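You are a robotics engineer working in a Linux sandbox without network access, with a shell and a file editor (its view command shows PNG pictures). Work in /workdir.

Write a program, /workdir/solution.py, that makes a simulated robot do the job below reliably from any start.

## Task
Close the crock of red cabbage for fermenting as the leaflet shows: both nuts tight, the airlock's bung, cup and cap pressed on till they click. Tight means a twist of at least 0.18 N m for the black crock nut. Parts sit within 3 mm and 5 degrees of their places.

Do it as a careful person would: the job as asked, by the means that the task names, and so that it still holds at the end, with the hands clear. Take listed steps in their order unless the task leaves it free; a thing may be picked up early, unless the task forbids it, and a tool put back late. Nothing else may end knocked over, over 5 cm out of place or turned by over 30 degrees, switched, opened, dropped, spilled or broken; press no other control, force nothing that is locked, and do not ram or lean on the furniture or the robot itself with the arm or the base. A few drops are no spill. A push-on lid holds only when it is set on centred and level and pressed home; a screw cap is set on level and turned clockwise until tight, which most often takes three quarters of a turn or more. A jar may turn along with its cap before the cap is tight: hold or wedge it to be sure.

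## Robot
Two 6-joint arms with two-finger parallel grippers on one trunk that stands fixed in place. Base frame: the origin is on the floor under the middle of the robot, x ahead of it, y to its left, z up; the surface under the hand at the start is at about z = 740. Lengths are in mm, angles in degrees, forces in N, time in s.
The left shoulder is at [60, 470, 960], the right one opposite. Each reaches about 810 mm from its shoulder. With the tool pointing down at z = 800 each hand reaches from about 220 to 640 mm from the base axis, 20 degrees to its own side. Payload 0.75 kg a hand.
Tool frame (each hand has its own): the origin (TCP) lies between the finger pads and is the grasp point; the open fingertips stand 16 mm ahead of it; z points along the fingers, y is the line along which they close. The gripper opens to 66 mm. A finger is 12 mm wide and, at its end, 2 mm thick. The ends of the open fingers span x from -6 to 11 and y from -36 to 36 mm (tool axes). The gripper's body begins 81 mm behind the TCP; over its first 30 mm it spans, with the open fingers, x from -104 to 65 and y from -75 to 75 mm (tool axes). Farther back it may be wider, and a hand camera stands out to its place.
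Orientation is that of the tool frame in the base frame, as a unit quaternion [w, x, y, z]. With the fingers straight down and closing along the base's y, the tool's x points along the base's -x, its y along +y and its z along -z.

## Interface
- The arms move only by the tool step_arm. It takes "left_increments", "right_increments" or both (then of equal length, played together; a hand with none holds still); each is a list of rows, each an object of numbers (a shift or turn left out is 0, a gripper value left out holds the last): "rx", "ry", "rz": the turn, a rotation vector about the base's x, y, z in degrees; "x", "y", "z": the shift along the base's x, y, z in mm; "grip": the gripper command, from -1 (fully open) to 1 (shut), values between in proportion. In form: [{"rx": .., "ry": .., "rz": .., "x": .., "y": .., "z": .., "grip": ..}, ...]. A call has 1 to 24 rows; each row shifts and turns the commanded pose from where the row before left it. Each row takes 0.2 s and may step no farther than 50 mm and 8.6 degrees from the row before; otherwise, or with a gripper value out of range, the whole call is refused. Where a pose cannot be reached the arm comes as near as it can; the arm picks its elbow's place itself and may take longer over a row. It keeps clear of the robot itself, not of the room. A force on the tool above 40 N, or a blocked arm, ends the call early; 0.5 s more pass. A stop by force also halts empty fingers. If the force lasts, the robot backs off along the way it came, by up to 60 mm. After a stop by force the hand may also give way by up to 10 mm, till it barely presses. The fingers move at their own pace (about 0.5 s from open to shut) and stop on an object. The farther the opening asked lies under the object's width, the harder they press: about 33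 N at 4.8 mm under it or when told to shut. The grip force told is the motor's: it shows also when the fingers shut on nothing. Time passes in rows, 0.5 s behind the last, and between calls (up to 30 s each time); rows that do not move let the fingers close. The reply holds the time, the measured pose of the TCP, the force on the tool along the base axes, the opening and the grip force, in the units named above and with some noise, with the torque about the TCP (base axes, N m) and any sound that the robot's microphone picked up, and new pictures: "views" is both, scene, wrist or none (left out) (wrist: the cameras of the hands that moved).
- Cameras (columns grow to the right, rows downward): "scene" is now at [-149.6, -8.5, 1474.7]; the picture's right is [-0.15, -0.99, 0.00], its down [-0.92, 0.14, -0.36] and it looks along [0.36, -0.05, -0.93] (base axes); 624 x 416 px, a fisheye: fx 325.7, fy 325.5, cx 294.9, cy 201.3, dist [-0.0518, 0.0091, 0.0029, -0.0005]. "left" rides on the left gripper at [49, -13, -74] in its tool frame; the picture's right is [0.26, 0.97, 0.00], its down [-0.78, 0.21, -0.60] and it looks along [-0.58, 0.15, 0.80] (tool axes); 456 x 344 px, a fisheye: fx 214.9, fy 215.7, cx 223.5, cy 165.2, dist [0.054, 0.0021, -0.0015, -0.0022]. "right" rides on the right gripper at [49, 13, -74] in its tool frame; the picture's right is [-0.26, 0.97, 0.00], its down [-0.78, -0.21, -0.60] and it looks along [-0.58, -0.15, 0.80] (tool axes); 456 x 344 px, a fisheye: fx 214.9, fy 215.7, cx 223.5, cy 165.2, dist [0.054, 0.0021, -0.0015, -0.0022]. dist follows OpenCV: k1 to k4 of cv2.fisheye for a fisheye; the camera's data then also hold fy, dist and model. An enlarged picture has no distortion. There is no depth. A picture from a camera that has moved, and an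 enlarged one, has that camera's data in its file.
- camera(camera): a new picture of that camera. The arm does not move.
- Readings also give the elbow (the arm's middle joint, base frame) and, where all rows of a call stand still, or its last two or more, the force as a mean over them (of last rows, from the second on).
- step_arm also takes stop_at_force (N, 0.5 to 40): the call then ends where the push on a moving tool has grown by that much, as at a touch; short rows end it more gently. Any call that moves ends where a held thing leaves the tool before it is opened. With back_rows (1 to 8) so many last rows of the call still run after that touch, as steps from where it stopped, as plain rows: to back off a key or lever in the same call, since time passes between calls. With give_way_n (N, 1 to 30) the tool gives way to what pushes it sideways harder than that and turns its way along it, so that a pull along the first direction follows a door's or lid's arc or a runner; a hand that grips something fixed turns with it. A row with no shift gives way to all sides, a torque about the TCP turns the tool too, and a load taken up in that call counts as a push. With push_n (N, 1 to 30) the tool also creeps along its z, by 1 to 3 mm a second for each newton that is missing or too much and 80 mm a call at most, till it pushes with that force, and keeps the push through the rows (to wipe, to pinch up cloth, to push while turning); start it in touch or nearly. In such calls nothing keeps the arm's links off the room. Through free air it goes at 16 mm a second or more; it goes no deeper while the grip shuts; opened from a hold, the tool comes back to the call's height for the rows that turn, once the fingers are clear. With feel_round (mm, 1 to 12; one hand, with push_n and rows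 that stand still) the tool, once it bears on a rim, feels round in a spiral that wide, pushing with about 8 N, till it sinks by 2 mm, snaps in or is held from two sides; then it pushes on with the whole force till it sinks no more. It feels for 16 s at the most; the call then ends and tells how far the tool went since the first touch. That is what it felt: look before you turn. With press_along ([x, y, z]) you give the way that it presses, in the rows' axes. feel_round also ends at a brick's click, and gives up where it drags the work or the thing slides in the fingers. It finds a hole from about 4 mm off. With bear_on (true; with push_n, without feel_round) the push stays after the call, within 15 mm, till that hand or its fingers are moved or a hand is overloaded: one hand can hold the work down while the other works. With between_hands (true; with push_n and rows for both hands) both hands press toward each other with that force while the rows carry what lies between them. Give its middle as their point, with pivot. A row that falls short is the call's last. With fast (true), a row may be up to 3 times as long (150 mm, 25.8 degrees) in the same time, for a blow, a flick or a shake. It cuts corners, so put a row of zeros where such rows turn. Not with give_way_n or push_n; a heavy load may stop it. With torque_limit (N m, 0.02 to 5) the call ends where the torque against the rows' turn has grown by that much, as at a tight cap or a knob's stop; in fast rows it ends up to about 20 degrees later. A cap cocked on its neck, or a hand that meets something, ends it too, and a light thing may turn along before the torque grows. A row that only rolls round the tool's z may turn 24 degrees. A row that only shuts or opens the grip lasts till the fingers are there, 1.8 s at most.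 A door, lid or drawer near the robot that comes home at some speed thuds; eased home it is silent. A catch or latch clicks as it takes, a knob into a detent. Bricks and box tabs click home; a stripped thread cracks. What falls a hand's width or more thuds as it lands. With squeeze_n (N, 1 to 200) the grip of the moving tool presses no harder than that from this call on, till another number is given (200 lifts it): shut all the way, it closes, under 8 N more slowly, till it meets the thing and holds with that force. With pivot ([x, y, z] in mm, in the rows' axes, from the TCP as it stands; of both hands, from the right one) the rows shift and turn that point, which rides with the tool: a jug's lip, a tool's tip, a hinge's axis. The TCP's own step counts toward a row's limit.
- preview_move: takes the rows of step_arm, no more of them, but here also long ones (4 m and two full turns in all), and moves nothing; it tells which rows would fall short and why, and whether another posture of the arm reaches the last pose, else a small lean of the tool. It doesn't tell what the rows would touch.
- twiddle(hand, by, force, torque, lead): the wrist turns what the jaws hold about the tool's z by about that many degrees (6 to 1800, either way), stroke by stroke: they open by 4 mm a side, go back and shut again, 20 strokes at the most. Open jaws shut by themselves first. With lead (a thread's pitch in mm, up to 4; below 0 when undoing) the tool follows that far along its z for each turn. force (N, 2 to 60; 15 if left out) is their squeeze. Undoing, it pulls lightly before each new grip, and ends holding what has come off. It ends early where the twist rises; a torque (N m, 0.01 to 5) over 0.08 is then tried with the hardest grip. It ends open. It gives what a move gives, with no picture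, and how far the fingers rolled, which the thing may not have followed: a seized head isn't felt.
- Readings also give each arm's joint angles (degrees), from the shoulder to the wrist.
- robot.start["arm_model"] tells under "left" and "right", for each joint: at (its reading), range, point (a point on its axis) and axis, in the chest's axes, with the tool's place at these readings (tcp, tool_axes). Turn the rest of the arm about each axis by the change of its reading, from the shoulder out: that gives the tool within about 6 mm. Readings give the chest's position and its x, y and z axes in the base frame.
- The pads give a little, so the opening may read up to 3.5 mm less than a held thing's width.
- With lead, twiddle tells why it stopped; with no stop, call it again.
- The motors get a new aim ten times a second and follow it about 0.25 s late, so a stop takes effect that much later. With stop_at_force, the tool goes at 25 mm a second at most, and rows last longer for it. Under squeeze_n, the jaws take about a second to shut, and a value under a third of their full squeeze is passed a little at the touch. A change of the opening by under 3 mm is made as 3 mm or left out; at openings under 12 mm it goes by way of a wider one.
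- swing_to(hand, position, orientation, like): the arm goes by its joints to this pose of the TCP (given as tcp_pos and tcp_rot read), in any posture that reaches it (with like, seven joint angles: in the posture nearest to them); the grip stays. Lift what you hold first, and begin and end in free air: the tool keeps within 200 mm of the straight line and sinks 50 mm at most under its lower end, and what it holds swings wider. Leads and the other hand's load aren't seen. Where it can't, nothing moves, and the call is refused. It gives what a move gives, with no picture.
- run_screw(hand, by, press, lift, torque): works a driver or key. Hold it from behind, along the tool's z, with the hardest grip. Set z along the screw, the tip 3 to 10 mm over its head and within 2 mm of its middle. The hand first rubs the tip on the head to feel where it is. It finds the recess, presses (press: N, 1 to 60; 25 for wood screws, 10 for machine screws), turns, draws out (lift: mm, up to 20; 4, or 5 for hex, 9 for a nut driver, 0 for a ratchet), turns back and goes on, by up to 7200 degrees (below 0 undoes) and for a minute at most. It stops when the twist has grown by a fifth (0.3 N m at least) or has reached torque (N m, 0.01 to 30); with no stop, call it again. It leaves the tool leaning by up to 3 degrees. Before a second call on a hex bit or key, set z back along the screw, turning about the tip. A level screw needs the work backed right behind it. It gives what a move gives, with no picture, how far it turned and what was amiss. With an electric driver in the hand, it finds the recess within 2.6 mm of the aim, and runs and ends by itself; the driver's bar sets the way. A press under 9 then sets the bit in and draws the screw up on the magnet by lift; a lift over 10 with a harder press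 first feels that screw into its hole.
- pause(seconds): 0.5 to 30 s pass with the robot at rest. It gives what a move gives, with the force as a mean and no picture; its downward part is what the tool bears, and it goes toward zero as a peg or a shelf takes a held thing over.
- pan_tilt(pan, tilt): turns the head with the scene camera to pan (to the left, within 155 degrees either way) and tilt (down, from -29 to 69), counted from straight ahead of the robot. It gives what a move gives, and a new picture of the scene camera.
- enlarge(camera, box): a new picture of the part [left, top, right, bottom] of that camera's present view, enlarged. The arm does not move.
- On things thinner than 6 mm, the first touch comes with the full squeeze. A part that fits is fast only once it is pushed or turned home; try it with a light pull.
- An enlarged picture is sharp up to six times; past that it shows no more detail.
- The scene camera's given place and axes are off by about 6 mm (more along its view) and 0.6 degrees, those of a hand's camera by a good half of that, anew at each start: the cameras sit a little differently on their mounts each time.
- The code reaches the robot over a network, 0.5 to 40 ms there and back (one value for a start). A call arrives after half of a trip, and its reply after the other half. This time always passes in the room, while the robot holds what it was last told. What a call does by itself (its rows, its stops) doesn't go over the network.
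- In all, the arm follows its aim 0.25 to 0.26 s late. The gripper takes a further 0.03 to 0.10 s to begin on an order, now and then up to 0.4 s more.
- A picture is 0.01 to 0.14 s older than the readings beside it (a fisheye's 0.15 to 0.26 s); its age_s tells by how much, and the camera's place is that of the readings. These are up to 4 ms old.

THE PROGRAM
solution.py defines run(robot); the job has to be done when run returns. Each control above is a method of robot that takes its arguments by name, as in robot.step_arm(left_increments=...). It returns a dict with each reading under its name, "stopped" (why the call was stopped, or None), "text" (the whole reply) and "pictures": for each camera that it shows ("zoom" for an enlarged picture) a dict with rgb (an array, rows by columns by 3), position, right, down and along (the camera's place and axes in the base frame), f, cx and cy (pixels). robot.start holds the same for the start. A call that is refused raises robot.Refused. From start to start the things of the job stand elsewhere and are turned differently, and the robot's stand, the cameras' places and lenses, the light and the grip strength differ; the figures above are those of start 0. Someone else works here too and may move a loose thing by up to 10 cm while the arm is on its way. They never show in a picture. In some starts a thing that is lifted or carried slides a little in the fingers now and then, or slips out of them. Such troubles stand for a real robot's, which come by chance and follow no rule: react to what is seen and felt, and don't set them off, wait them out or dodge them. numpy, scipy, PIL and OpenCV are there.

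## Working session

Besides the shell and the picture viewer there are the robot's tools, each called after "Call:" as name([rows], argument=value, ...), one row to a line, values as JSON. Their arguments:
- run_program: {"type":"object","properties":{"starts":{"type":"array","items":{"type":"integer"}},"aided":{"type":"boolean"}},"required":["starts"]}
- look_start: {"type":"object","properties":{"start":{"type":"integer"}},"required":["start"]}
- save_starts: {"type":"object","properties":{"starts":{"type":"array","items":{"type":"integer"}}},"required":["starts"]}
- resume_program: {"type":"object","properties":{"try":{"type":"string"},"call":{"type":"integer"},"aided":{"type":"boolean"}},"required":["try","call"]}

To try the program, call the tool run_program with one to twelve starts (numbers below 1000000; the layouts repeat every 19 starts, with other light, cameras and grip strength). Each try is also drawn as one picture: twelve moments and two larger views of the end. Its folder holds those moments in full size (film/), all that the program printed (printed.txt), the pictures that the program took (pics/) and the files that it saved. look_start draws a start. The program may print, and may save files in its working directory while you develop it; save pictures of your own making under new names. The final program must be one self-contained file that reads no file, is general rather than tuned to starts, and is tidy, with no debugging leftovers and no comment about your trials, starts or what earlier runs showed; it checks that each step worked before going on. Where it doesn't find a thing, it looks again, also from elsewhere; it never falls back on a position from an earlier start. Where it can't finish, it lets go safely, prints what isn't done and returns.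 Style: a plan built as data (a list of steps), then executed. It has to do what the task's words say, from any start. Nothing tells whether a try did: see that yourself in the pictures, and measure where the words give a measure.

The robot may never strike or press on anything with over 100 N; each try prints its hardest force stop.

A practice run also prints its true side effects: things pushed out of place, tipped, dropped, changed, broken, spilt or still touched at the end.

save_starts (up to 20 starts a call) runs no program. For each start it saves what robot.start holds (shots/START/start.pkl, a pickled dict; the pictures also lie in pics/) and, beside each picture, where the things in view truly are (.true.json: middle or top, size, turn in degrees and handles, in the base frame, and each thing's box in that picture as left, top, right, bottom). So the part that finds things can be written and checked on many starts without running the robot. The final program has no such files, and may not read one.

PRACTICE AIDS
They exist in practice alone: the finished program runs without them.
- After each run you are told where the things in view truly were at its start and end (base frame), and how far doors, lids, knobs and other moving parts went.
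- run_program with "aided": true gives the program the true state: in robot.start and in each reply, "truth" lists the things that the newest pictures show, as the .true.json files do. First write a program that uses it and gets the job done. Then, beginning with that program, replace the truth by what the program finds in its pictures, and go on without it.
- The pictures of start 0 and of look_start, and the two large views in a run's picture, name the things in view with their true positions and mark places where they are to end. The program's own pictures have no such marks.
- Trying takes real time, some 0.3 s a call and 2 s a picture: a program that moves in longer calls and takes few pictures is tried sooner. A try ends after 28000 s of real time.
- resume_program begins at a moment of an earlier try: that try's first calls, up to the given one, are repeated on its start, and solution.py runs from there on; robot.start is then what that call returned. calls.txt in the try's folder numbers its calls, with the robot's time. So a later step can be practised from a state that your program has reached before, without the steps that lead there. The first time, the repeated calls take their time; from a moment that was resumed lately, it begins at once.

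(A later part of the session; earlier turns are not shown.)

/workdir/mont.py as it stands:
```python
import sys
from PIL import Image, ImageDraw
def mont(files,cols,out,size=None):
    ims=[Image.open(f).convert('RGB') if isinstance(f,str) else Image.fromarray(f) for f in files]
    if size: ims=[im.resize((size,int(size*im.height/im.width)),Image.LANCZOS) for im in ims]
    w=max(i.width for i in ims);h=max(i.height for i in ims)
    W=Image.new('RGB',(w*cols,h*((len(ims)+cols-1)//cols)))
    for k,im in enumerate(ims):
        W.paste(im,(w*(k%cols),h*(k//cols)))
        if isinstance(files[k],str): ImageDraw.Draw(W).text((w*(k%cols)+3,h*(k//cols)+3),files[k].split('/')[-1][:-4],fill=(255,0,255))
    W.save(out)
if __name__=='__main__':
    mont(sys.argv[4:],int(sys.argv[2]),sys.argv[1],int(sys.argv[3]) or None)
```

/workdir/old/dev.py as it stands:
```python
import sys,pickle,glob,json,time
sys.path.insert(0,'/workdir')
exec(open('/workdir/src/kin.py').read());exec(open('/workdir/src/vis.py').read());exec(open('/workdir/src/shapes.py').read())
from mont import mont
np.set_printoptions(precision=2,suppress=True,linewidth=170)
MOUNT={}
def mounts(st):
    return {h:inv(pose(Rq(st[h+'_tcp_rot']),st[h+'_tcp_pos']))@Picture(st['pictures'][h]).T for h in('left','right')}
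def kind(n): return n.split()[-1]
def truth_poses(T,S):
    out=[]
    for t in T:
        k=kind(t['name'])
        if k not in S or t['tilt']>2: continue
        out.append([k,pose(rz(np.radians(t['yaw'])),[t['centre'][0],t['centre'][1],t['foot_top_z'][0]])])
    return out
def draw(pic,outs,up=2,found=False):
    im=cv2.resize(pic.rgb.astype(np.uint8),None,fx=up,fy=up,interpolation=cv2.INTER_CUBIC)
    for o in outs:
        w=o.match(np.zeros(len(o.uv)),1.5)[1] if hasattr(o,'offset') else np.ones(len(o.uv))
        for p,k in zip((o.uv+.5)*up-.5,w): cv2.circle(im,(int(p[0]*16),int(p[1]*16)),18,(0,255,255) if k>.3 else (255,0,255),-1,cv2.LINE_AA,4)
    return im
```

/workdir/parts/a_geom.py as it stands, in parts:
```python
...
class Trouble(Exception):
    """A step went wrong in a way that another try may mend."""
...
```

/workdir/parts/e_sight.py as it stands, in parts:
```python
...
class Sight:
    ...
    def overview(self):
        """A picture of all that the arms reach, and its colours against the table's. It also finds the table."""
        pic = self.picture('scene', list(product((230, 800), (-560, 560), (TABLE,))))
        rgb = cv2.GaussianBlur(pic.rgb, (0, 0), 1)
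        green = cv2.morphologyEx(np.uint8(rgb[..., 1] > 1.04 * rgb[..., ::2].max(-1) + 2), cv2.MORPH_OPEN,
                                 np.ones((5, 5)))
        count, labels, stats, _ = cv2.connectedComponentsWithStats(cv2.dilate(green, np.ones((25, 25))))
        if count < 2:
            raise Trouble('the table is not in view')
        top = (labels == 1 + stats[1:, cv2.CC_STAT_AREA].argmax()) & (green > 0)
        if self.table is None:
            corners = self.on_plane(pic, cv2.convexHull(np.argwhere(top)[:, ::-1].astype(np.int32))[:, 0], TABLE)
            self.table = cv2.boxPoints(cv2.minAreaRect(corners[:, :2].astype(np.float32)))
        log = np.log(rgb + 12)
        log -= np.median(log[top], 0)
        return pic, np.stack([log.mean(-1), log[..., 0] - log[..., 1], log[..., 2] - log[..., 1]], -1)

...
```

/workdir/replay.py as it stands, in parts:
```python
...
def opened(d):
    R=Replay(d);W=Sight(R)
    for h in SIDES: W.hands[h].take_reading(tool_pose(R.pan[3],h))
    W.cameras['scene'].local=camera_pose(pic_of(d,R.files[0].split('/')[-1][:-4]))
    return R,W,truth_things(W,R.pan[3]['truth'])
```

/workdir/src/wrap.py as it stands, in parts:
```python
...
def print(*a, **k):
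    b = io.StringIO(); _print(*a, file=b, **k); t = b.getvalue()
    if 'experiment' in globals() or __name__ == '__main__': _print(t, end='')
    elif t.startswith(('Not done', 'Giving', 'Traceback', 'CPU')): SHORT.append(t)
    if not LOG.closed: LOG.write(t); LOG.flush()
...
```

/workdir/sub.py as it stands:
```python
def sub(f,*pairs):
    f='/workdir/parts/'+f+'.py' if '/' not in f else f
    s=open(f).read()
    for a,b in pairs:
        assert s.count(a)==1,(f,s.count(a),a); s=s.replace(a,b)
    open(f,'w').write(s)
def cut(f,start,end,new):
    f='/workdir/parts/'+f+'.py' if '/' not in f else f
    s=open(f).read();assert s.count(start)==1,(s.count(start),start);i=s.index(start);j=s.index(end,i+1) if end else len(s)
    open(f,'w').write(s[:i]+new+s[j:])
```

```bash
cd /workdir && cat parts/g_wind.py; cat tmp/l2.py; cat tmp/l3.py; cat replay.py; ls runs | tail -30; ls shots | head -50
```

```text
# ---------------------------------------------------------------- Turning a nut

class Winder:
    """Turns a nut clockwise in strokes about its stud. The shoulder rests, as it would stick where it turns back."""
    GAP, PITCH, SNUG = 42, 1.0, 0.22
    SHARES = np.linspace(0, 1, 13)

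    def __init__(self, sight, arms, nut, seat):
        self.sight, self.nut, self.seat = sight, nut, seat
        self.home, self.bias, self.share, self.excess = self.place, np.zeros(6), 0, 0
        hand, cloud = Hand(self.GAP), cloud_of(sight.known(nut))
        for self.lean, self.arm in product(range(0, 55, 3), arms):
            self.half = min(75, np.degrees(np.arccos(1 - 14 / max(14, 200 * np.sin(np.radians(self.lean))))))
            middle = self.arm.joints_for(self.hand_at(self.home, 0.7 * self.half, self.lean))
            if middle[2] > 52:
                self.plan(middle[1])
                if np.isfinite(strain(self.path)).all() and min(hand.room(T, cloud) for T in self.poses) > 0:
                    return
        raise Trouble('no hand can turn the ' + nut.name)

    @property
    def place(self):
        return np.r_[self.nut.centre[:2], (self.nut.parent.T @ self.seat)[2, 3] + 14]

    @property
    def gap(self):
        """How far the nut stands over its seat."""
        return self.nut.local[2, 3] - self.seat[2, 3]

    def hand_at(self, place, yaw, lean):
        azimuth = heading(self.home - shoulder(self.arm.side))
        return shift(*place) @ pointing(azimuth + yaw, lean) @ shift(-2.8, 0, -10.5)

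    def plan(self, level):
        """Lays out a stroke with the shoulder at this angle. It draws the nut a little toward where it first was."""
        pull, self.poses = np.clip(0.5 * (self.home - self.place), -1.2, 1.2), []
        for share in self.SHARES:
            at, yaw, lean = self.place + share * pull, self.half * (1 - 2 * share), self.lean
            for _ in range(3):
                a, b = [self.arm.joints_for(self.hand_at(at, yaw, lean + more))[1] for more in (0, 1)]
                lean -= np.clip((a - level) / (b - a), -6, 6)
            self.poses.append(self.hand_at(at, yaw, lean))
        self.path = np.array([self.arm.joints_for(T) for T in self.poses])

    def aims(self, start, end):
        """The commands from one share of the stroke to another."""
        way = np.clip(np.gradient(self.path, axis=0) / 0.15, -1, 1) * (1 if end > start else -1)
        aims = self.path + way * Arm.FRICTION + self.bias
        aims[:, 1] = self.arm.aim[1]
        return list(interp1d(self.SHARES, aims, axis=0)(np.linspace(start, end, int(11.9 * abs(end - start)) + 2)))

    def look(self):
        sight, side = self.sight, self.arm.side
        pic = sight.picture(side, carry(self.nut.T, self.nut.cloud), 45)
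        sight.observe(pic, side, self.nut.root, ON_TABLE, self.nut.root.stack)
        sight.insist(self.nut, sight.observe(pic, side, self.nut, IN_HAND))

    def approach(self):
        arm = self.arm
        arm.open(self.GAP)
        arm.travel(arm.within_reach(shift(z=40) @ self.poses[0]))
        self.look()
        self.plan(self.path[0, 1])
        arm.move(arm.within_reach(shift(z=35) @ self.poses[0]), 4)
        arm.sink(shift(z=14) @ self.poses[0])
        arm.line_up(self.poses[0], 1.5)
        arm.lower(self.poses[0], 5)
        arm.aim_at([arm.aim - [0, 0.6, 0, 0, 0, 0]])

    def grip(self, squeeze):
        """Swings back, and grips the nut where it is now seen."""
        arm = self.arm
        if self.share:
            arm.aim_at(self.aims(self.share, 0), rest=0)
        self.look()
        self.plan(arm.q[1])
        for _ in range(5):
            if norm(arm.miss(self.poses[0])[:3] * [1, 1, 0.4]) < 1:
                break
            arm.aim_at([arm.aim + 0.6 * arm.mend(self.poses[0], True)], rest=0)
        self.bias += arm.aim - self.aims(0, 0)[0]
        arm.shut(squeeze)

    def stroke(self, squeeze, pace, enough):
        """Turns in steps of `pace` degrees. Tells whether the twists beyond a snug one have summed up to enough."""
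        arm, shares = self.arm, np.linspace(0, 1, int(2 * self.half / pace) + 2)
        self.grip(squeeze)
        twists = []
        for start, self.share in zip(shares, shares[1:]):
            arm.aim_at(self.aims(start, self.share)[int(start > 0):], rest=0)
            self.twist = arm.reply[arm.side + '_ft_torque'][2]
            twists.append(self.twist)
            self.excess = max(0, self.excess + self.twist - self.SNUG)
            if self.excess > enough:
                break
        print('  stroke', self.sight.robot.n, 'gap %.1f' % self.gap, 'drift', (self.place - self.home)[:2].round(1), twists, arm.width) #DEV
        arm.open(self.GAP)
        self.nut.absorb(np.r_[0, 0, -self.PITCH * self.share * self.half / 180, 0, 0, 0])
        self.nut.loosen((0, 0, 0.2, 0, 0, 0))
        self.nut.parent.loosen((1.5, 1.5, 0, 0, 0, 1))
        return self.excess > enough

    def run_down(self, gap):
        if not any(self.gap < gap or self.stroke(20, 40, 0.08) for _ in range(int(2000 / self.half))):
            raise Trouble('the %s does not go down its stud' % self.nut.name)

    def tighten(self):
        self.run_down(1.3)
        if not any(self.stroke(200, 8, 0.33) for _ in range(int(500 / self.half))) or self.gap > 1.8:
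            raise Trouble('the %s does not get tight' % self.nut.name)


from replay import *
for d in sorted(glob.glob('runs/03[578]_*')):
    R,W,TT=opened(d);pic,col=W.overview();t=W.table
    print(d[5:],round(norm(t[0]-t[1])),round(norm(t[1]-t[2])),W.find(W.things['leaflet'],pic,col),end='; ',flush=True)
from replay import *
R,W,TT=opened('runs/039_start13');pic,col=W.overview();print(W.table)
rgb = cv2.GaussianBlur(pic.rgb, (0, 0), 1)
green = cv2.morphologyEx(np.uint8(rgb[..., 1] > 1.04 * rgb[..., ::2].max(-1) + 2), cv2.MORPH_OPEN,np.ones((5, 5)))
for y in range(230,410,25): print(rgb[y,130:470:40].round().astype(int).tolist())
cv2.imwrite('tmp/n.png',np.hstack([pic.rgb[...,::-1],green[...,None].repeat(3,2)*255]))
from dev import *
from PIL import Image
def pic_of(d,name):
    j=json.load(open(f'{d}/pics/{name}.json'));j['rgb']=np.array(Image.open(f'{d}/pics/{name}.png').convert('RGB'));return j
class Replay:
    """answers enlarge with the recorded zoom whose box is most alike, among calls lo..hi"""
    def __init__(s,d,lo=0,hi=32):
        s.d=d;s.L=L=pickle.load(open(d+'/log.pkl','rb'));s.lo,s.hi=lo,hi
        s.start=dict(L[0][3]);s.start['pictures']={c:pic_of(d,'000_'+c) for c in('left','right','scene')}
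        s.files=sorted(glob.glob(d+'/pics/*_zoom.png'),key=lambda f:int(f.split('/')[-1].split('_')[0]));s.zooms=[l for l in L if l[1]=='enlarge']
        s.pan=[l for l in L if l[1]=='pan_tilt'][0]
    def enlarge(s,camera,box):
        k=min((k for k,l in enumerate(s.zooms) if s.lo<=l[0]<=s.hi and l[2]['camera']==camera),key=lambda k:norm(np.subtract(s.zooms[k][2]['box'],box)))
        return {'pictures':{'zoom':pic_of(s.d,s.files[k].split('/')[-1][:-4])}}
def opened(d):
    R=Replay(d);W=Sight(R)
    for h in SIDES: W.hands[h].take_reading(tool_pose(R.pan[3],h))
    W.cameras['scene'].local=camera_pose(pic_of(d,R.files[0].split('/')[-1][:-4]))
    return R,W,truth_things(W,R.pan[3]['truth'])
035_start7
035_start8
035_start9
036_start7
037_start0
037_start10
037_start12
037_start2
037_start4
037_start6
037_start7
037_start9
038_start1
038_start2
038_start3
038_start4
038_start5
038_start6
038_start7
038_start9
039_start11
039_start13
039_start14
039_start15
039_start16
039_start17
039_start18
039_start23
039_start5
039_start8
0
1
10
11
12
13
14
15
16
17
18
2
3
4
5
6
7
8
9
```

Call:
save_starts(starts=[1000,1001,1002,1003,1004,1005,1006,1007,1008,1009,1010,1011,1012,1013,1014,1015,1016,1017,1018,1019])

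```text
shots/1000: start.pkl, pics/000_scene.true.json, pics/000_right.true.json, pics/000_left.true.json
shots/1001: start.pkl, pics/000_scene.true.json, pics/000_right.true.json, pics/000_left.true.json
shots/1002: start.pkl, pics/000_scene.true.json, pics/000_right.true.json, pics/000_left.true.json
shots/1003: start.pkl, pics/000_scene.true.json, pics/000_right.true.json, pics/000_left.true.json
shots/1004: start.pkl, pics/000_scene.true.json, pics/000_right.true.json, pics/000_left.true.json
shots/1005: start.pkl, pics/000_scene.true.json, pics/000_right.true.json, pics/000_left.true.json
shots/1006: start.pkl, pics/000_scene.true.json, pics/000_right.true.json, pics/000_left.true.json
shots/1007: start.pkl, pics/000_scene.true.json, pics/000_right.true.json, pics/000_left.true.json
shots/1008: start.pkl, pics/000_scene.true.json, pics/000_right.true.json, pics/000_left.true.json
shots/1009: start.pkl, pics/000_scene.true.json, pics/000_right.true.json, pics/000_left.true.json
shots/1010: start.pkl, pics/000_scene.true.json, pics/000_right.true.json, pics/000_left.true.json
shots/1011: start.pkl, pics/000_scene.true.json, pics/000_right.true.json, pics/000_left.true.json
shots/1012: start.pkl, pics/000_scene.true.json, pics/000_right.true.json, pics/000_left.true.json
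shots/1013: start.pkl, pics/000_scene.true.json, pics/000_right.true.json, pics/000_left.true.json
shots/1014: start.pkl, pics/000_scene.true.json, pics/000_right.true.json, pics/000_left.true.json
shots/1015: start.pkl, pics/000_scene.true.json, pics/000_right.true.json, pics/000_left.true.json
shots/1016: start.pkl, pics/000_scene.true.json, pics/000_right.true.json, pics/000_left.true.json
shots/1017: start.pkl, pics/000_scene.true.json, pics/000_right.true.json, pics/000_left.true.json
shots/1018: start.pkl, pics/000_scene.true.json, pics/000_right.true.json, pics/000_left.true.json
shots/1019: start.pkl, pics/000_scene.true.json, pics/000_right.true.json, pics/000_left.true.json
```

```bash
cd /workdir && cat dev.py; cat src/wrap.py; cat build.py; cat steps.py; du -sh runs; df -h . | tail -1
```

```text
import sys,pickle,glob,json,time
sys.path.insert(0,'/workdir')
exec(''.join(open(f).read() for f in sorted(glob.glob('/workdir/parts/*.py'))))
from mont import mont
np.set_printoptions(precision=2,suppress=True,linewidth=170)
def draw(pic,fits,up=1):
    im=cv2.resize(pic.rgb.astype(np.uint8),None,fx=up,fy=up,interpolation=cv2.INTER_CUBIC)
    for f,where in fits:
        o=f.outline
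        if o is None: continue
        w=o.match(where,1.5)[1]
        for p,k in zip((pic.pixel(carry(where,o.X))+.5)*up-.5,w): cv2.circle(im,(int(p[0]*16),int(p[1]*16)),16,(0,255,255) if k>.3 else (255,0,255),-1,cv2.LINE_AA,4)
    return im
def truth_things(W,truth):
    nuts=['left nut','right nut'];out={}
    for t in sorted(truth,key=lambda t:-t['centre'][1]):
        k=t['name'].split()[-1]
        if k=='nut': k=nuts.pop(0)
        if k in W.things: out[k]=t
    return out


# ======================= development only
import pickle, base64, zlib, time, traceback
np.set_printoptions(precision=2, suppress=True, linewidth=200)
import builtins, io
_print, LOG, SHORT = builtins.print, open('dev.txt', 'w'), []
def print(*a, **k):
    b = io.StringIO(); _print(*a, file=b, **k); t = b.getvalue()
    if 'experiment' in globals() or __name__ == '__main__': _print(t, end='')
    elif t.startswith(('Not done', 'Giving', 'Traceback', 'CPU')): SHORT.append(t)
    if not LOG.closed: LOG.write(t); LOG.flush()
class Spy:
    def __init__(s, robot):
        s.r, s.start, s.Refused, s.n, s.truth, s.log, s.where, s.busy = robot, robot.start, robot.Refused, CALL0, {}, [], {}, ''
    def __getattr__(s, name):
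        if name.startswith('__'): raise AttributeError(name)
        def call(**k):
            if name != 'enlarge': flush()
            r = getattr(s.r, name)(**k); s.n += 1
            for t in r.get('truth') or []: s.truth[(t['name'], t['centre'][1] > 1e9)] = (s.n, t)
            if r.get('truth'): s.last_truth = r['truth']
            for t in r.get('truth') or []:
                nm = t['name'].split()[-1]
                if nm != 'nut' and 'yaw' in t:
                    o = s.where.get(nm)
                    if o and nm != getattr(s, 'busy', '') and norm(np.subtract(o[1], t['centre'])) > 3.5: print('   MOVED %s %s -> %s between %d and %d' % (nm, o[1], t['centre'], o[0], s.n))
                    s.where[nm] = (s.n, t['centre'])
            s.log.append((s.n, name, k, {a: b for a, b in r.items() if a != 'pictures'}))
            if name not in ('enlarge', 'camera', 'pan_tilt'):
                extra = [l for l in r['text'].split('\n') if not any(l.startswith(p) for p in ('t:', 'left_', 'right_', 'chest', 'head pan', 'truth', 'left joints allow', 'right joints allow')) and 'stops so far' not in l]
                if any(e.strip() for e in extra): print('   [%d %s] %s' % (s.n, name, ' | '.join(extra)[:400]))
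            return r
        return call
_observe, _picture = Sight.observe, Sight.picture
SHOWN = {'pic': None}
FITS = []
def plain(o):
    if isinstance(o, (Lathe, Block, Placed, Picture)): return {'__c': type(o).__name__, **{k: plain(v.astype(np.uint8) if k == 'rgb' else {} if k == 'slopes' else v) for k, v in o.__dict__.items() if k not in ('shown', 'pixels')}}
    return type(o)(map(plain, o)) if type(o) in (list, tuple) else o
def unplain(o):
    if isinstance(o, dict) and '__c' in o:
        x = object.__new__(globals()[o['__c']]); x.__dict__.update({k: v.astype(np.float32) if k == 'rgb' else unplain(v) for k, v in o.items()})
        if o['__c'] == 'Picture': x.pixels = np.dstack([x.rgb, speckle_of(x.rgb)])
        return x
    return type(o)(map(unplain, o)) if type(o) in (list, tuple) else o
def dumps_fit(args): return pickle.dumps(plain(args))
def flush():
    for S in OPENED:
        if S['tag']:
            cv2.imwrite('v%04d_%s.jpg' % (S['n'], S['cam']), S['im'][..., ::-1], [1, 88])
            if VERBOSE: print('   v%04d %s %s' % (S['n'], S['cam'], ' '.join(S['tag'])))
    OPENED.clear()
OPENED = []
def picture(self, camera, X, margin=6):
    pic = _picture(self, camera, X, margin)
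    if pic is not None: pic.shown = dict(n=self.robot.n, cam=camera, tag=[], im=pic.rgb.astype(np.uint8)); OPENED.append(pic.shown)
    return pic
def observe(self, pic, camera, thing, *a):
    where = thing.seen_from(self.cameras[camera])[0]
    snap = dict(things={t.name: (t.T, getattr(t.parent, 'name', None)) for t in self.known(*[]) + [thing]}, hands={k: (h.read, h.errors, h.load) for k, h in self.hands.items()}, cam=self.cameras[camera].T, widths=dict(self.widths))
    ok = _observe(self, pic, camera, thing, *a)
    if pic is not None and hasattr(pic, 'shown'):
        SHOWN = pic.shown
        fit = self.last_fit
        FITS.append(dict(n=SHOWN['n'], cam=camera, name=thing.name, a=(a[:1] or (None,)) + ([t.name for t in a[1]] if a[1:] else [],), q=fit.quality, S=self.last_S, f=pic.f, c=pic.c, snap=snap))
        if not SHOWN['tag']: cv2.imwrite('p%04d.jpg' % SHOWN['n'], pic.rgb[..., ::-1].astype(np.uint8), [1, 95, cv2.IMWRITE_JPEG_SAMPLING_FACTOR, cv2.IMWRITE_JPEG_SAMPLING_FACTOR_444])
        SHOWN['tag'].append('%s:%.2f' % (thing.name[:3].upper() if a[1:] and len(a[1]) > 1 else thing.name[:3], fit.quality) + ('(%.1f,%.1f)' % (norm(fit.nudge[:3]), norm(fit.nudge[3:])) if fit.quality > GOOD_FIT else ''))
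        if fit.outline is not None:
            at = where @ nudge(fit.nudge); w = fit.outline.match(at, 1.5)[1]
            for p, k in zip(pic.pixel(carry(at, fit.outline.X)), w):
                cv2.circle(SHOWN['im'], (int(p[0] * 16), int(p[1] * 16)), 14, (0, 255, 255) if k > .3 else (255, 0, 255), -1, cv2.LINE_AA, 4)
    return ok
Sight.observe, Sight.picture = observe, picture
def versus(job, *names):
    out = []
    for t in getattr(job.robot, 'last_truth', []):
        k = t['name'].split()[-1]
        ths = [th for th in job.sight.known() if th.name.split()[-1] == k and (not names or th.name in names)]
        if k == 'leaflet': continue
        if not ths:
            if not names: out.append(k + ' UNKNOWN')
            continue
        th = min(ths, key=lambda th: norm(th.centre - t['centre']))
        if names and k == 'nut' and norm(th.centre - t['centre']) > 40: continue
        out.append('%s %s t%.0f/%.0f' % (k, (th.centre - t['centre']).round(0).astype(int).tolist(), th.tilt, t['tilt']) + (' @%s %s' % (t['centre'], t['foot_top_z']) if names else ''))
    if out: print('   vs truth:', '; '.join(out))
def traced(cls, name, after=None):
    old = getattr(cls, name)
    def new(self, *a, **k):
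        print('>> %d %s %s' % (self.robot.n, name, ' '.join(getattr(x, 'name', None) or getattr(x, 'side', None) or getattr(x, 'thing', '') for x in a if isinstance(x, (Thing, Arm, Step)))))
        if name in SAVE_AT: save(self, a, name); self.robot.where.pop(self.robot.busy, 0); self.robot.busy = a[0].thing
        try: return old(self, *a, **k)
        finally:
            flush()
            if after: after(self, *a)
    setattr(cls, name, new)
def state(job):
    fr = [{k: v for k, v in f.__dict__.items() if k in ('local', 'errors', 'read', 'load', 'known', 'index')} for f in job.sight.belief.frames]
    F = job.sight.belief.frames
    return dict(n=job.robot.n, P=job.sight.belief.P, fr=fr, par=[F.index(f.parent) if getattr(f, 'parent', None) is not None else None for f in F],
                table=job.sight.table, mounts=job.sight.mounts, widths=job.sight.widths,
                lenses={c: {**{k: v for k, v in l.items() if k != 'rgb'}, 'shape': np.shape(l['rgb'])} for c, l in job.sight.lenses.items()},
                arms={s: dict(aim=a.aim, droop=a.droop, held=a.held and a.held.name) for s, a in job.arms.items()},
                job={k: v for k, v in job.__dict__.items() if k not in ('robot', 'sight', 'things', 'arms', 'winder')})
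def save(job, a, name):
    pickle.dump(state(job), open('state_%04d_%s.pkl' % (job.robot.n, name), 'wb'))
def restore(robot):
    SS = pickle.loads(zlib.decompress(base64.b64decode(STATE)))
    if 'left_tcp_pos' not in robot.start: robot.start = {k: v for k, v in robot.pause(seconds=.5).items() if k != 'pictures'}
    S = min(SS, key=lambda S: sum(norm(S['fr'][i]['read'][:3, 3] - robot.start[s + '_tcp_pos']) for i, s in ((0, 'left'), (2, 'right'))))
    robot.n += S['n']
    robot.start = {**robot.start, 'pictures': {c: {**l, 'rgb': np.zeros(l['shape'], np.uint8)} for c, l in S['lenses'].items()}}
    job = Job(robot); W = job.sight; F = W.belief.frames
    W.belief.P, W.table, W.mounts, W.widths = S['P'], S['table'], S['mounts'], S['widths']
    for f, d, p in zip(F, S['fr'], S['par']):
        f.__dict__.update(d)
        if isinstance(f, HandFrame): f.absorb(0)
        else: f.parent = None if p is None else F[p]
    for s, a in job.arms.items():
        d = S['arms'][s]; a.aim, a.held = d['aim'], d['held'] and job.things[d['held']]; a.droop = d.get('droop', a.droop)
    job.__dict__.update(S['job'])
    return job
SAVE_AT = ('carry_out',)
traced(Job, 'survey', lambda job, *a: VERBOSE and versus(job))
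traced(Job, 'pick', lambda job, arm, thing, *a: versus(job, thing.name))
for name in ('check', 'leave'): traced(Job, name, lambda job, arm, step, *a: versus(job, step.thing, step.onto))
for name in ('carry_out', 'set_down', 'recover', 'calibrate', 'tamp'): traced(Job, name)
traced(Job, 'withdraw', lambda job: (job.survey(), save(job, 0, 'end')))
_run = run
def run(robot):
    spy = Spy(robot)
    try: (experiment if 'experiment' in globals() else _run)(spy)
    except Exception: print(traceback.format_exc()[-1200:])
    flush(); pickle.dump(FITS, open('fits.pkl', 'wb')); print('CPU %.0f s' % time.process_time()); LOG.close(); _print(''.join(SHORT)[-500:]); pickle.dump(spy.log, open('log.pkl', 'wb'))
#!/usr/bin/env python3
"""build.py [final] [exp=src/x.py] [state=runs/../state.pkl] [quiet]"""
import sys,glob,zlib,base64,pickle
A=dict((a.split('=')+[1])[:2] for a in sys.argv[1:])
s=''.join(open(f).read() for f in sorted(glob.glob('/workdir/parts/*.py')))
if 'final' in A: s=''.join(l for l in s.splitlines(True) if '#DEV' not in l)
else:
    raw=pickle.dumps([pickle.load(open(f,'rb')) for f in A['state'].split(',')]) if 'state' in A else None
    s+='\n\nVERBOSE=%r\nCALL0=%d\nSTATE=%r\n'%(int(A.get('v',0)),0,base64.b64encode(zlib.compress(raw)) if raw else None)
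    s+=open('/workdir/src/wrap.py').read()
    if 'exp' in A: s+='\n'+open(A['exp']).read()
compile(s,'solution.py','exec');open('/workdir/solution.py','w').write(s);print(len(s.splitlines()),'lines')
"""steps.py RUN : calls per step, troubles"""
import sys,glob,re
for d in sorted(glob.glob('runs/%s_start*'%sys.argv[1]),key=lambda d:int(d.split('start')[1])):
    out=[];last=None;extra=[]
    for l in open(d+'/dev.txt'):
        m=re.match(r'>> (\d+) (carry_out|withdraw) ?(.*)',l)
        if m:
            if last: out.append('%s:%d%s'%(last[1],int(m[1])-last[0],''.join(extra)))
            last=(int(m[1]),''.join(w[:3] for w in m[3].split()));extra=[]
        elif l.startswith('Trouble'):
            t='['+l[9:].strip().replace('the ','')[:42]+']'
            if extra and extra[-1].startswith(t): extra[-1]+='*'
            else: extra.append(t)
        elif 'MOVED' in l: extra.append('{%s}'%l.split()[1])
        elif ' tamp' in l: extra.append('(tamp)')
        elif 'set_down' in l: extra.append('~')
        elif l.startswith(('Traceback','Not done')): extra.append('!')
    print(d[5:],' '.join(out),''.join(extra))
6.2G	runs
/dev/vda        252G  7.8G   74G  10% /
```

```bash
cd /workdir && python3 mont.py tmp/m.png 5 380 $(for i in $(seq 1000 1019); do echo shots/$i/pics/000_scene.png; done)
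```

```text
(no output)
```

View /workdir/tmp/m.png

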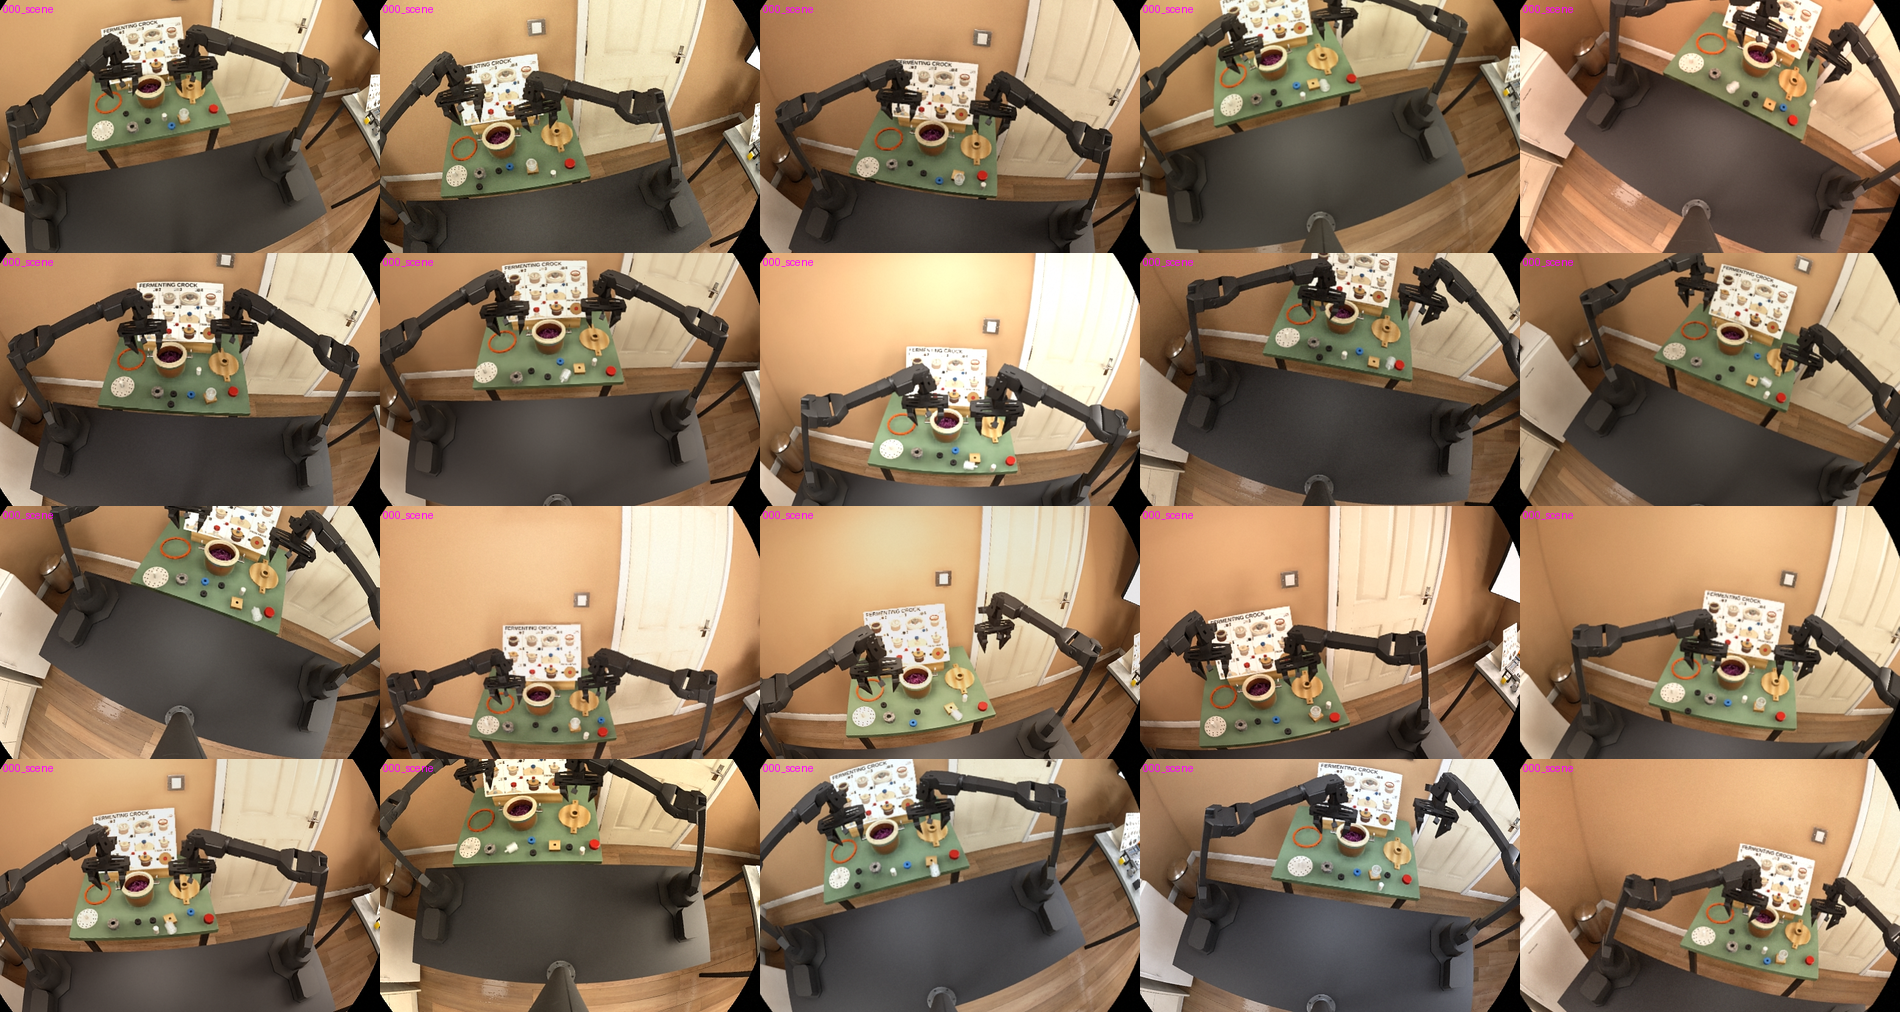

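```bash
cd /workdir && cat > tmp/e1.py <<'EOF'
from sub import *
sub('e_sight',("""        rgb = cv2.GaussianBlur(pic.rgb, (0, 0), 1)
        green = cv2.morphologyEx(np.uint8(rgb[..., 1] > 1.04 * rgb[..., ::2].max(-1) + 2), cv2.MORPH_OPEN,
                                 np.ones((5, 5)))
        count, labels, stats, _ = cv2.connectedComponentsWithStats(cv2.dilate(green, np.ones((25, 25))))
        if count < 2:
            raise Trouble('the table is not in view')
""","""        log = np.log(cv2.GaussianBlur(pic.rgb, (0, 0), 1) + 12)
        greenness = cv2.morphologyEx(log @ np.float32([-1.5, 2.1, -0.6]), cv2.MORPH_OPEN, np.ones((5, 5)))
        green = np.uint8(greenness > np.percentile(greenness, 93) - 0.17)
        _, labels, stats, _ = cv2.connectedComponentsWithStats(cv2.dilate(green, np.ones((25, 25))))
"""),("""        log = np.log(rgb + 12)
        log -= np.median""","""        log -= np.median"""))
EOF
./py tmp/e1.py
cat > tmp/l2.py <<'EOF'
from replay import *
ims=[]
for d in sorted(glob.glob('runs/03[5789]_*')):
    R,W,TT=opened(d);pic,col=W.overview();t=W.table
    log = np.log(cv2.GaussianBlur(pic.rgb, (0, 0), 1) + 12)
    g = cv2.morphologyEx(log @ np.float32([-1.5, 2.1, -0.6]), cv2.MORPH_OPEN, np.ones((5, 5)))
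    print(d[5:],sorted([round(norm(t[0]-t[1])),round(norm(t[1]-t[2]))]),np.percentile(g,[30,50,60,70,75,80,85,90,93,97,99]),flush=True)
    ims.append(cv2.resize(np.clip(128+300*(g-np.percentile(g,93)+.17),0,255).astype(np.uint8),(380,250)))
while len(ims)%5: ims.append(ims[0]*0)
cv2.imwrite('tmp/n.png',np.vstack([np.hstack(ims[i:i+5]) for i in range(0,len(ims),5)]))
EOF
./py tmp/l2.py
```

```text
035_start0 [548, 699] [-0.11 -0.03 -0.02 -0.01 -0.    0.01  0.06  0.1   0.32  0.35  0.36]
035_start1 [546, 696] [-0.1  -0.04 -0.02 -0.01 -0.    0.    0.02  0.07  0.32  0.35  0.36]
035_start11 [551, 700] [-0.16 -0.11 -0.1  -0.09 -0.06 -0.02  0.    0.05  0.26  0.29  0.3 ]
035_start4 [567, 713] [-0.1   0.02  0.03  0.03  0.03  0.04  0.04  0.04  0.33  0.41  0.42]
035_start6 [540, 693] [-0.13 -0.06 -0.05 -0.03 -0.02 -0.    0.01  0.05  0.32  0.34  0.35]
035_start7 [542, 690] [-0.14 -0.07 -0.06 -0.04 -0.02 -0.01  0.01  0.03  0.31  0.34  0.35]
035_start8 [560, 709] [-0.17 -0.1  -0.09 -0.07 -0.06 -0.04 -0.03 -0.    0.27  0.29  0.3 ]
035_start9 [548, 701] [-0.1  -0.07 -0.06 -0.04 -0.03 -0.02 -0.01  0.03  0.3   0.32  0.33]
037_start0 [549, 700] [-0.11 -0.03 -0.02 -0.01 -0.    0.01  0.06  0.1   0.32  0.35  0.36]
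037_start10 [564, 709] [-0.15 -0.11 -0.09 -0.06 -0.04 -0.01  0.    0.02  0.27  0.29  0.3 ]
037_start12 [539, 691] [-0.15 -0.08 -0.08 -0.06 -0.03 -0.01 -0.    0.02  0.27  0.32  0.33]
037_start2 [549, 696] [-0.1  -0.05 -0.04 -0.03 -0.02 -0.    0.    0.02  0.26  0.33  0.34]
037_start4 [569, 712] [-0.1   0.02  0.03  0.03  0.03  0.03  0.04  0.04  0.34  0.41  0.42]
037_start6 [537, 694] [-0.13 -0.06 -0.05 -0.03 -0.02 -0.    0.01  0.04  0.32  0.34  0.35]
037_start7 [544, 690] [-0.14 -0.07 -0.06 -0.04 -0.02 -0.01  0.01  0.03  0.31  0.34  0.35]
037_start9 [548, 701] [-0.1  -0.07 -0.06 -0.04 -0.03 -0.02 -0.01  0.03  0.3   0.32  0.33]
038_start1 [546, 697] [-0.1  -0.04 -0.02 -0.01 -0.    0.    0.02  0.06  0.32  0.35  0.36]
038_start2 [550, 696] [-0.11 -0.05 -0.04 -0.03 -0.02 -0.    0.    0.02  0.26  0.33  0.34]
038_start3 [542, 692] [-0.2  -0.16 -0.14 -0.11 -0.07 -0.03 -0.    0.02  0.22  0.25  0.25]
038_start4 [566, 713] [-0.1   0.02  0.03  0.03  0.03  0.03  0.04  0.04  0.34  0.41  0.42]
038_start5 [544, 698] [-0.11 -0.07 -0.06 -0.04 -0.01  0.01  0.03  0.07  0.3   0.33  0.34]
038_start6 [540, 693] [-0.13 -0.06 -0.05 -0.03 -0.02 -0.    0.01  0.05  0.32  0.34  0.35]
038_start7 [542, 690] [-0.14 -0.07 -0.06 -0.04 -0.02 -0.01  0.01  0.03  0.31  0.34  0.35]
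038_start9 [548, 702] [-0.1  -0.07 -0.06 -0.04 -0.03 -0.02 -0.01  0.03  0.3   0.32  0.33]
039_start11 [551, 700] [-0.16 -0.11 -0.1  -0.09 -0.06 -0.02  0.    0.05  0.26  0.29  0.3 ]
039_start13 [553, 699] [-0.16 -0.14 -0.12 -0.08 -0.01  0.02  0.1   0.12  0.25  0.27  0.28]
039_start14 [550, 704] [-0.1  -0.07 -0.06 -0.05 -0.04 -0.04 -0.02  0.03  0.3   0.32  0.33]
039_start15 [560, 709] [-0.14 -0.07 -0.06 -0.04 -0.01  0.    0.02  0.05  0.31  0.33  0.34]
039_start16 [541, 691] [-0.16 -0.07 -0.06 -0.05 -0.04 -0.03 -0.01  0.04  0.31  0.33  0.34]
039_start17 [545, 700] [-0.16 -0.07 -0.06 -0.05 -0.05 -0.04 -0.    0.07  0.3   0.32  0.33]
039_start18 [547, 697] [-0.14 -0.09 -0.07 -0.06 -0.05 -0.03 -0.02 -0.    0.28  0.31  0.32]
039_start23 [541, 691] [-0.13 -0.07 -0.06 -0.04 -0.03 -0.01  0.    0.01  0.24  0.32  0.33]
039_start5 [543, 698] [-0.11 -0.07 -0.06 -0.04 -0.01  0.01  0.03  0.07  0.3   0.33  0.34]
039_start8 [560, 709] [-0.17 -0.1  -0.09 -0.07 -0.06 -0.04 -0.03 -0.    0.27  0.29  0.3 ]
```

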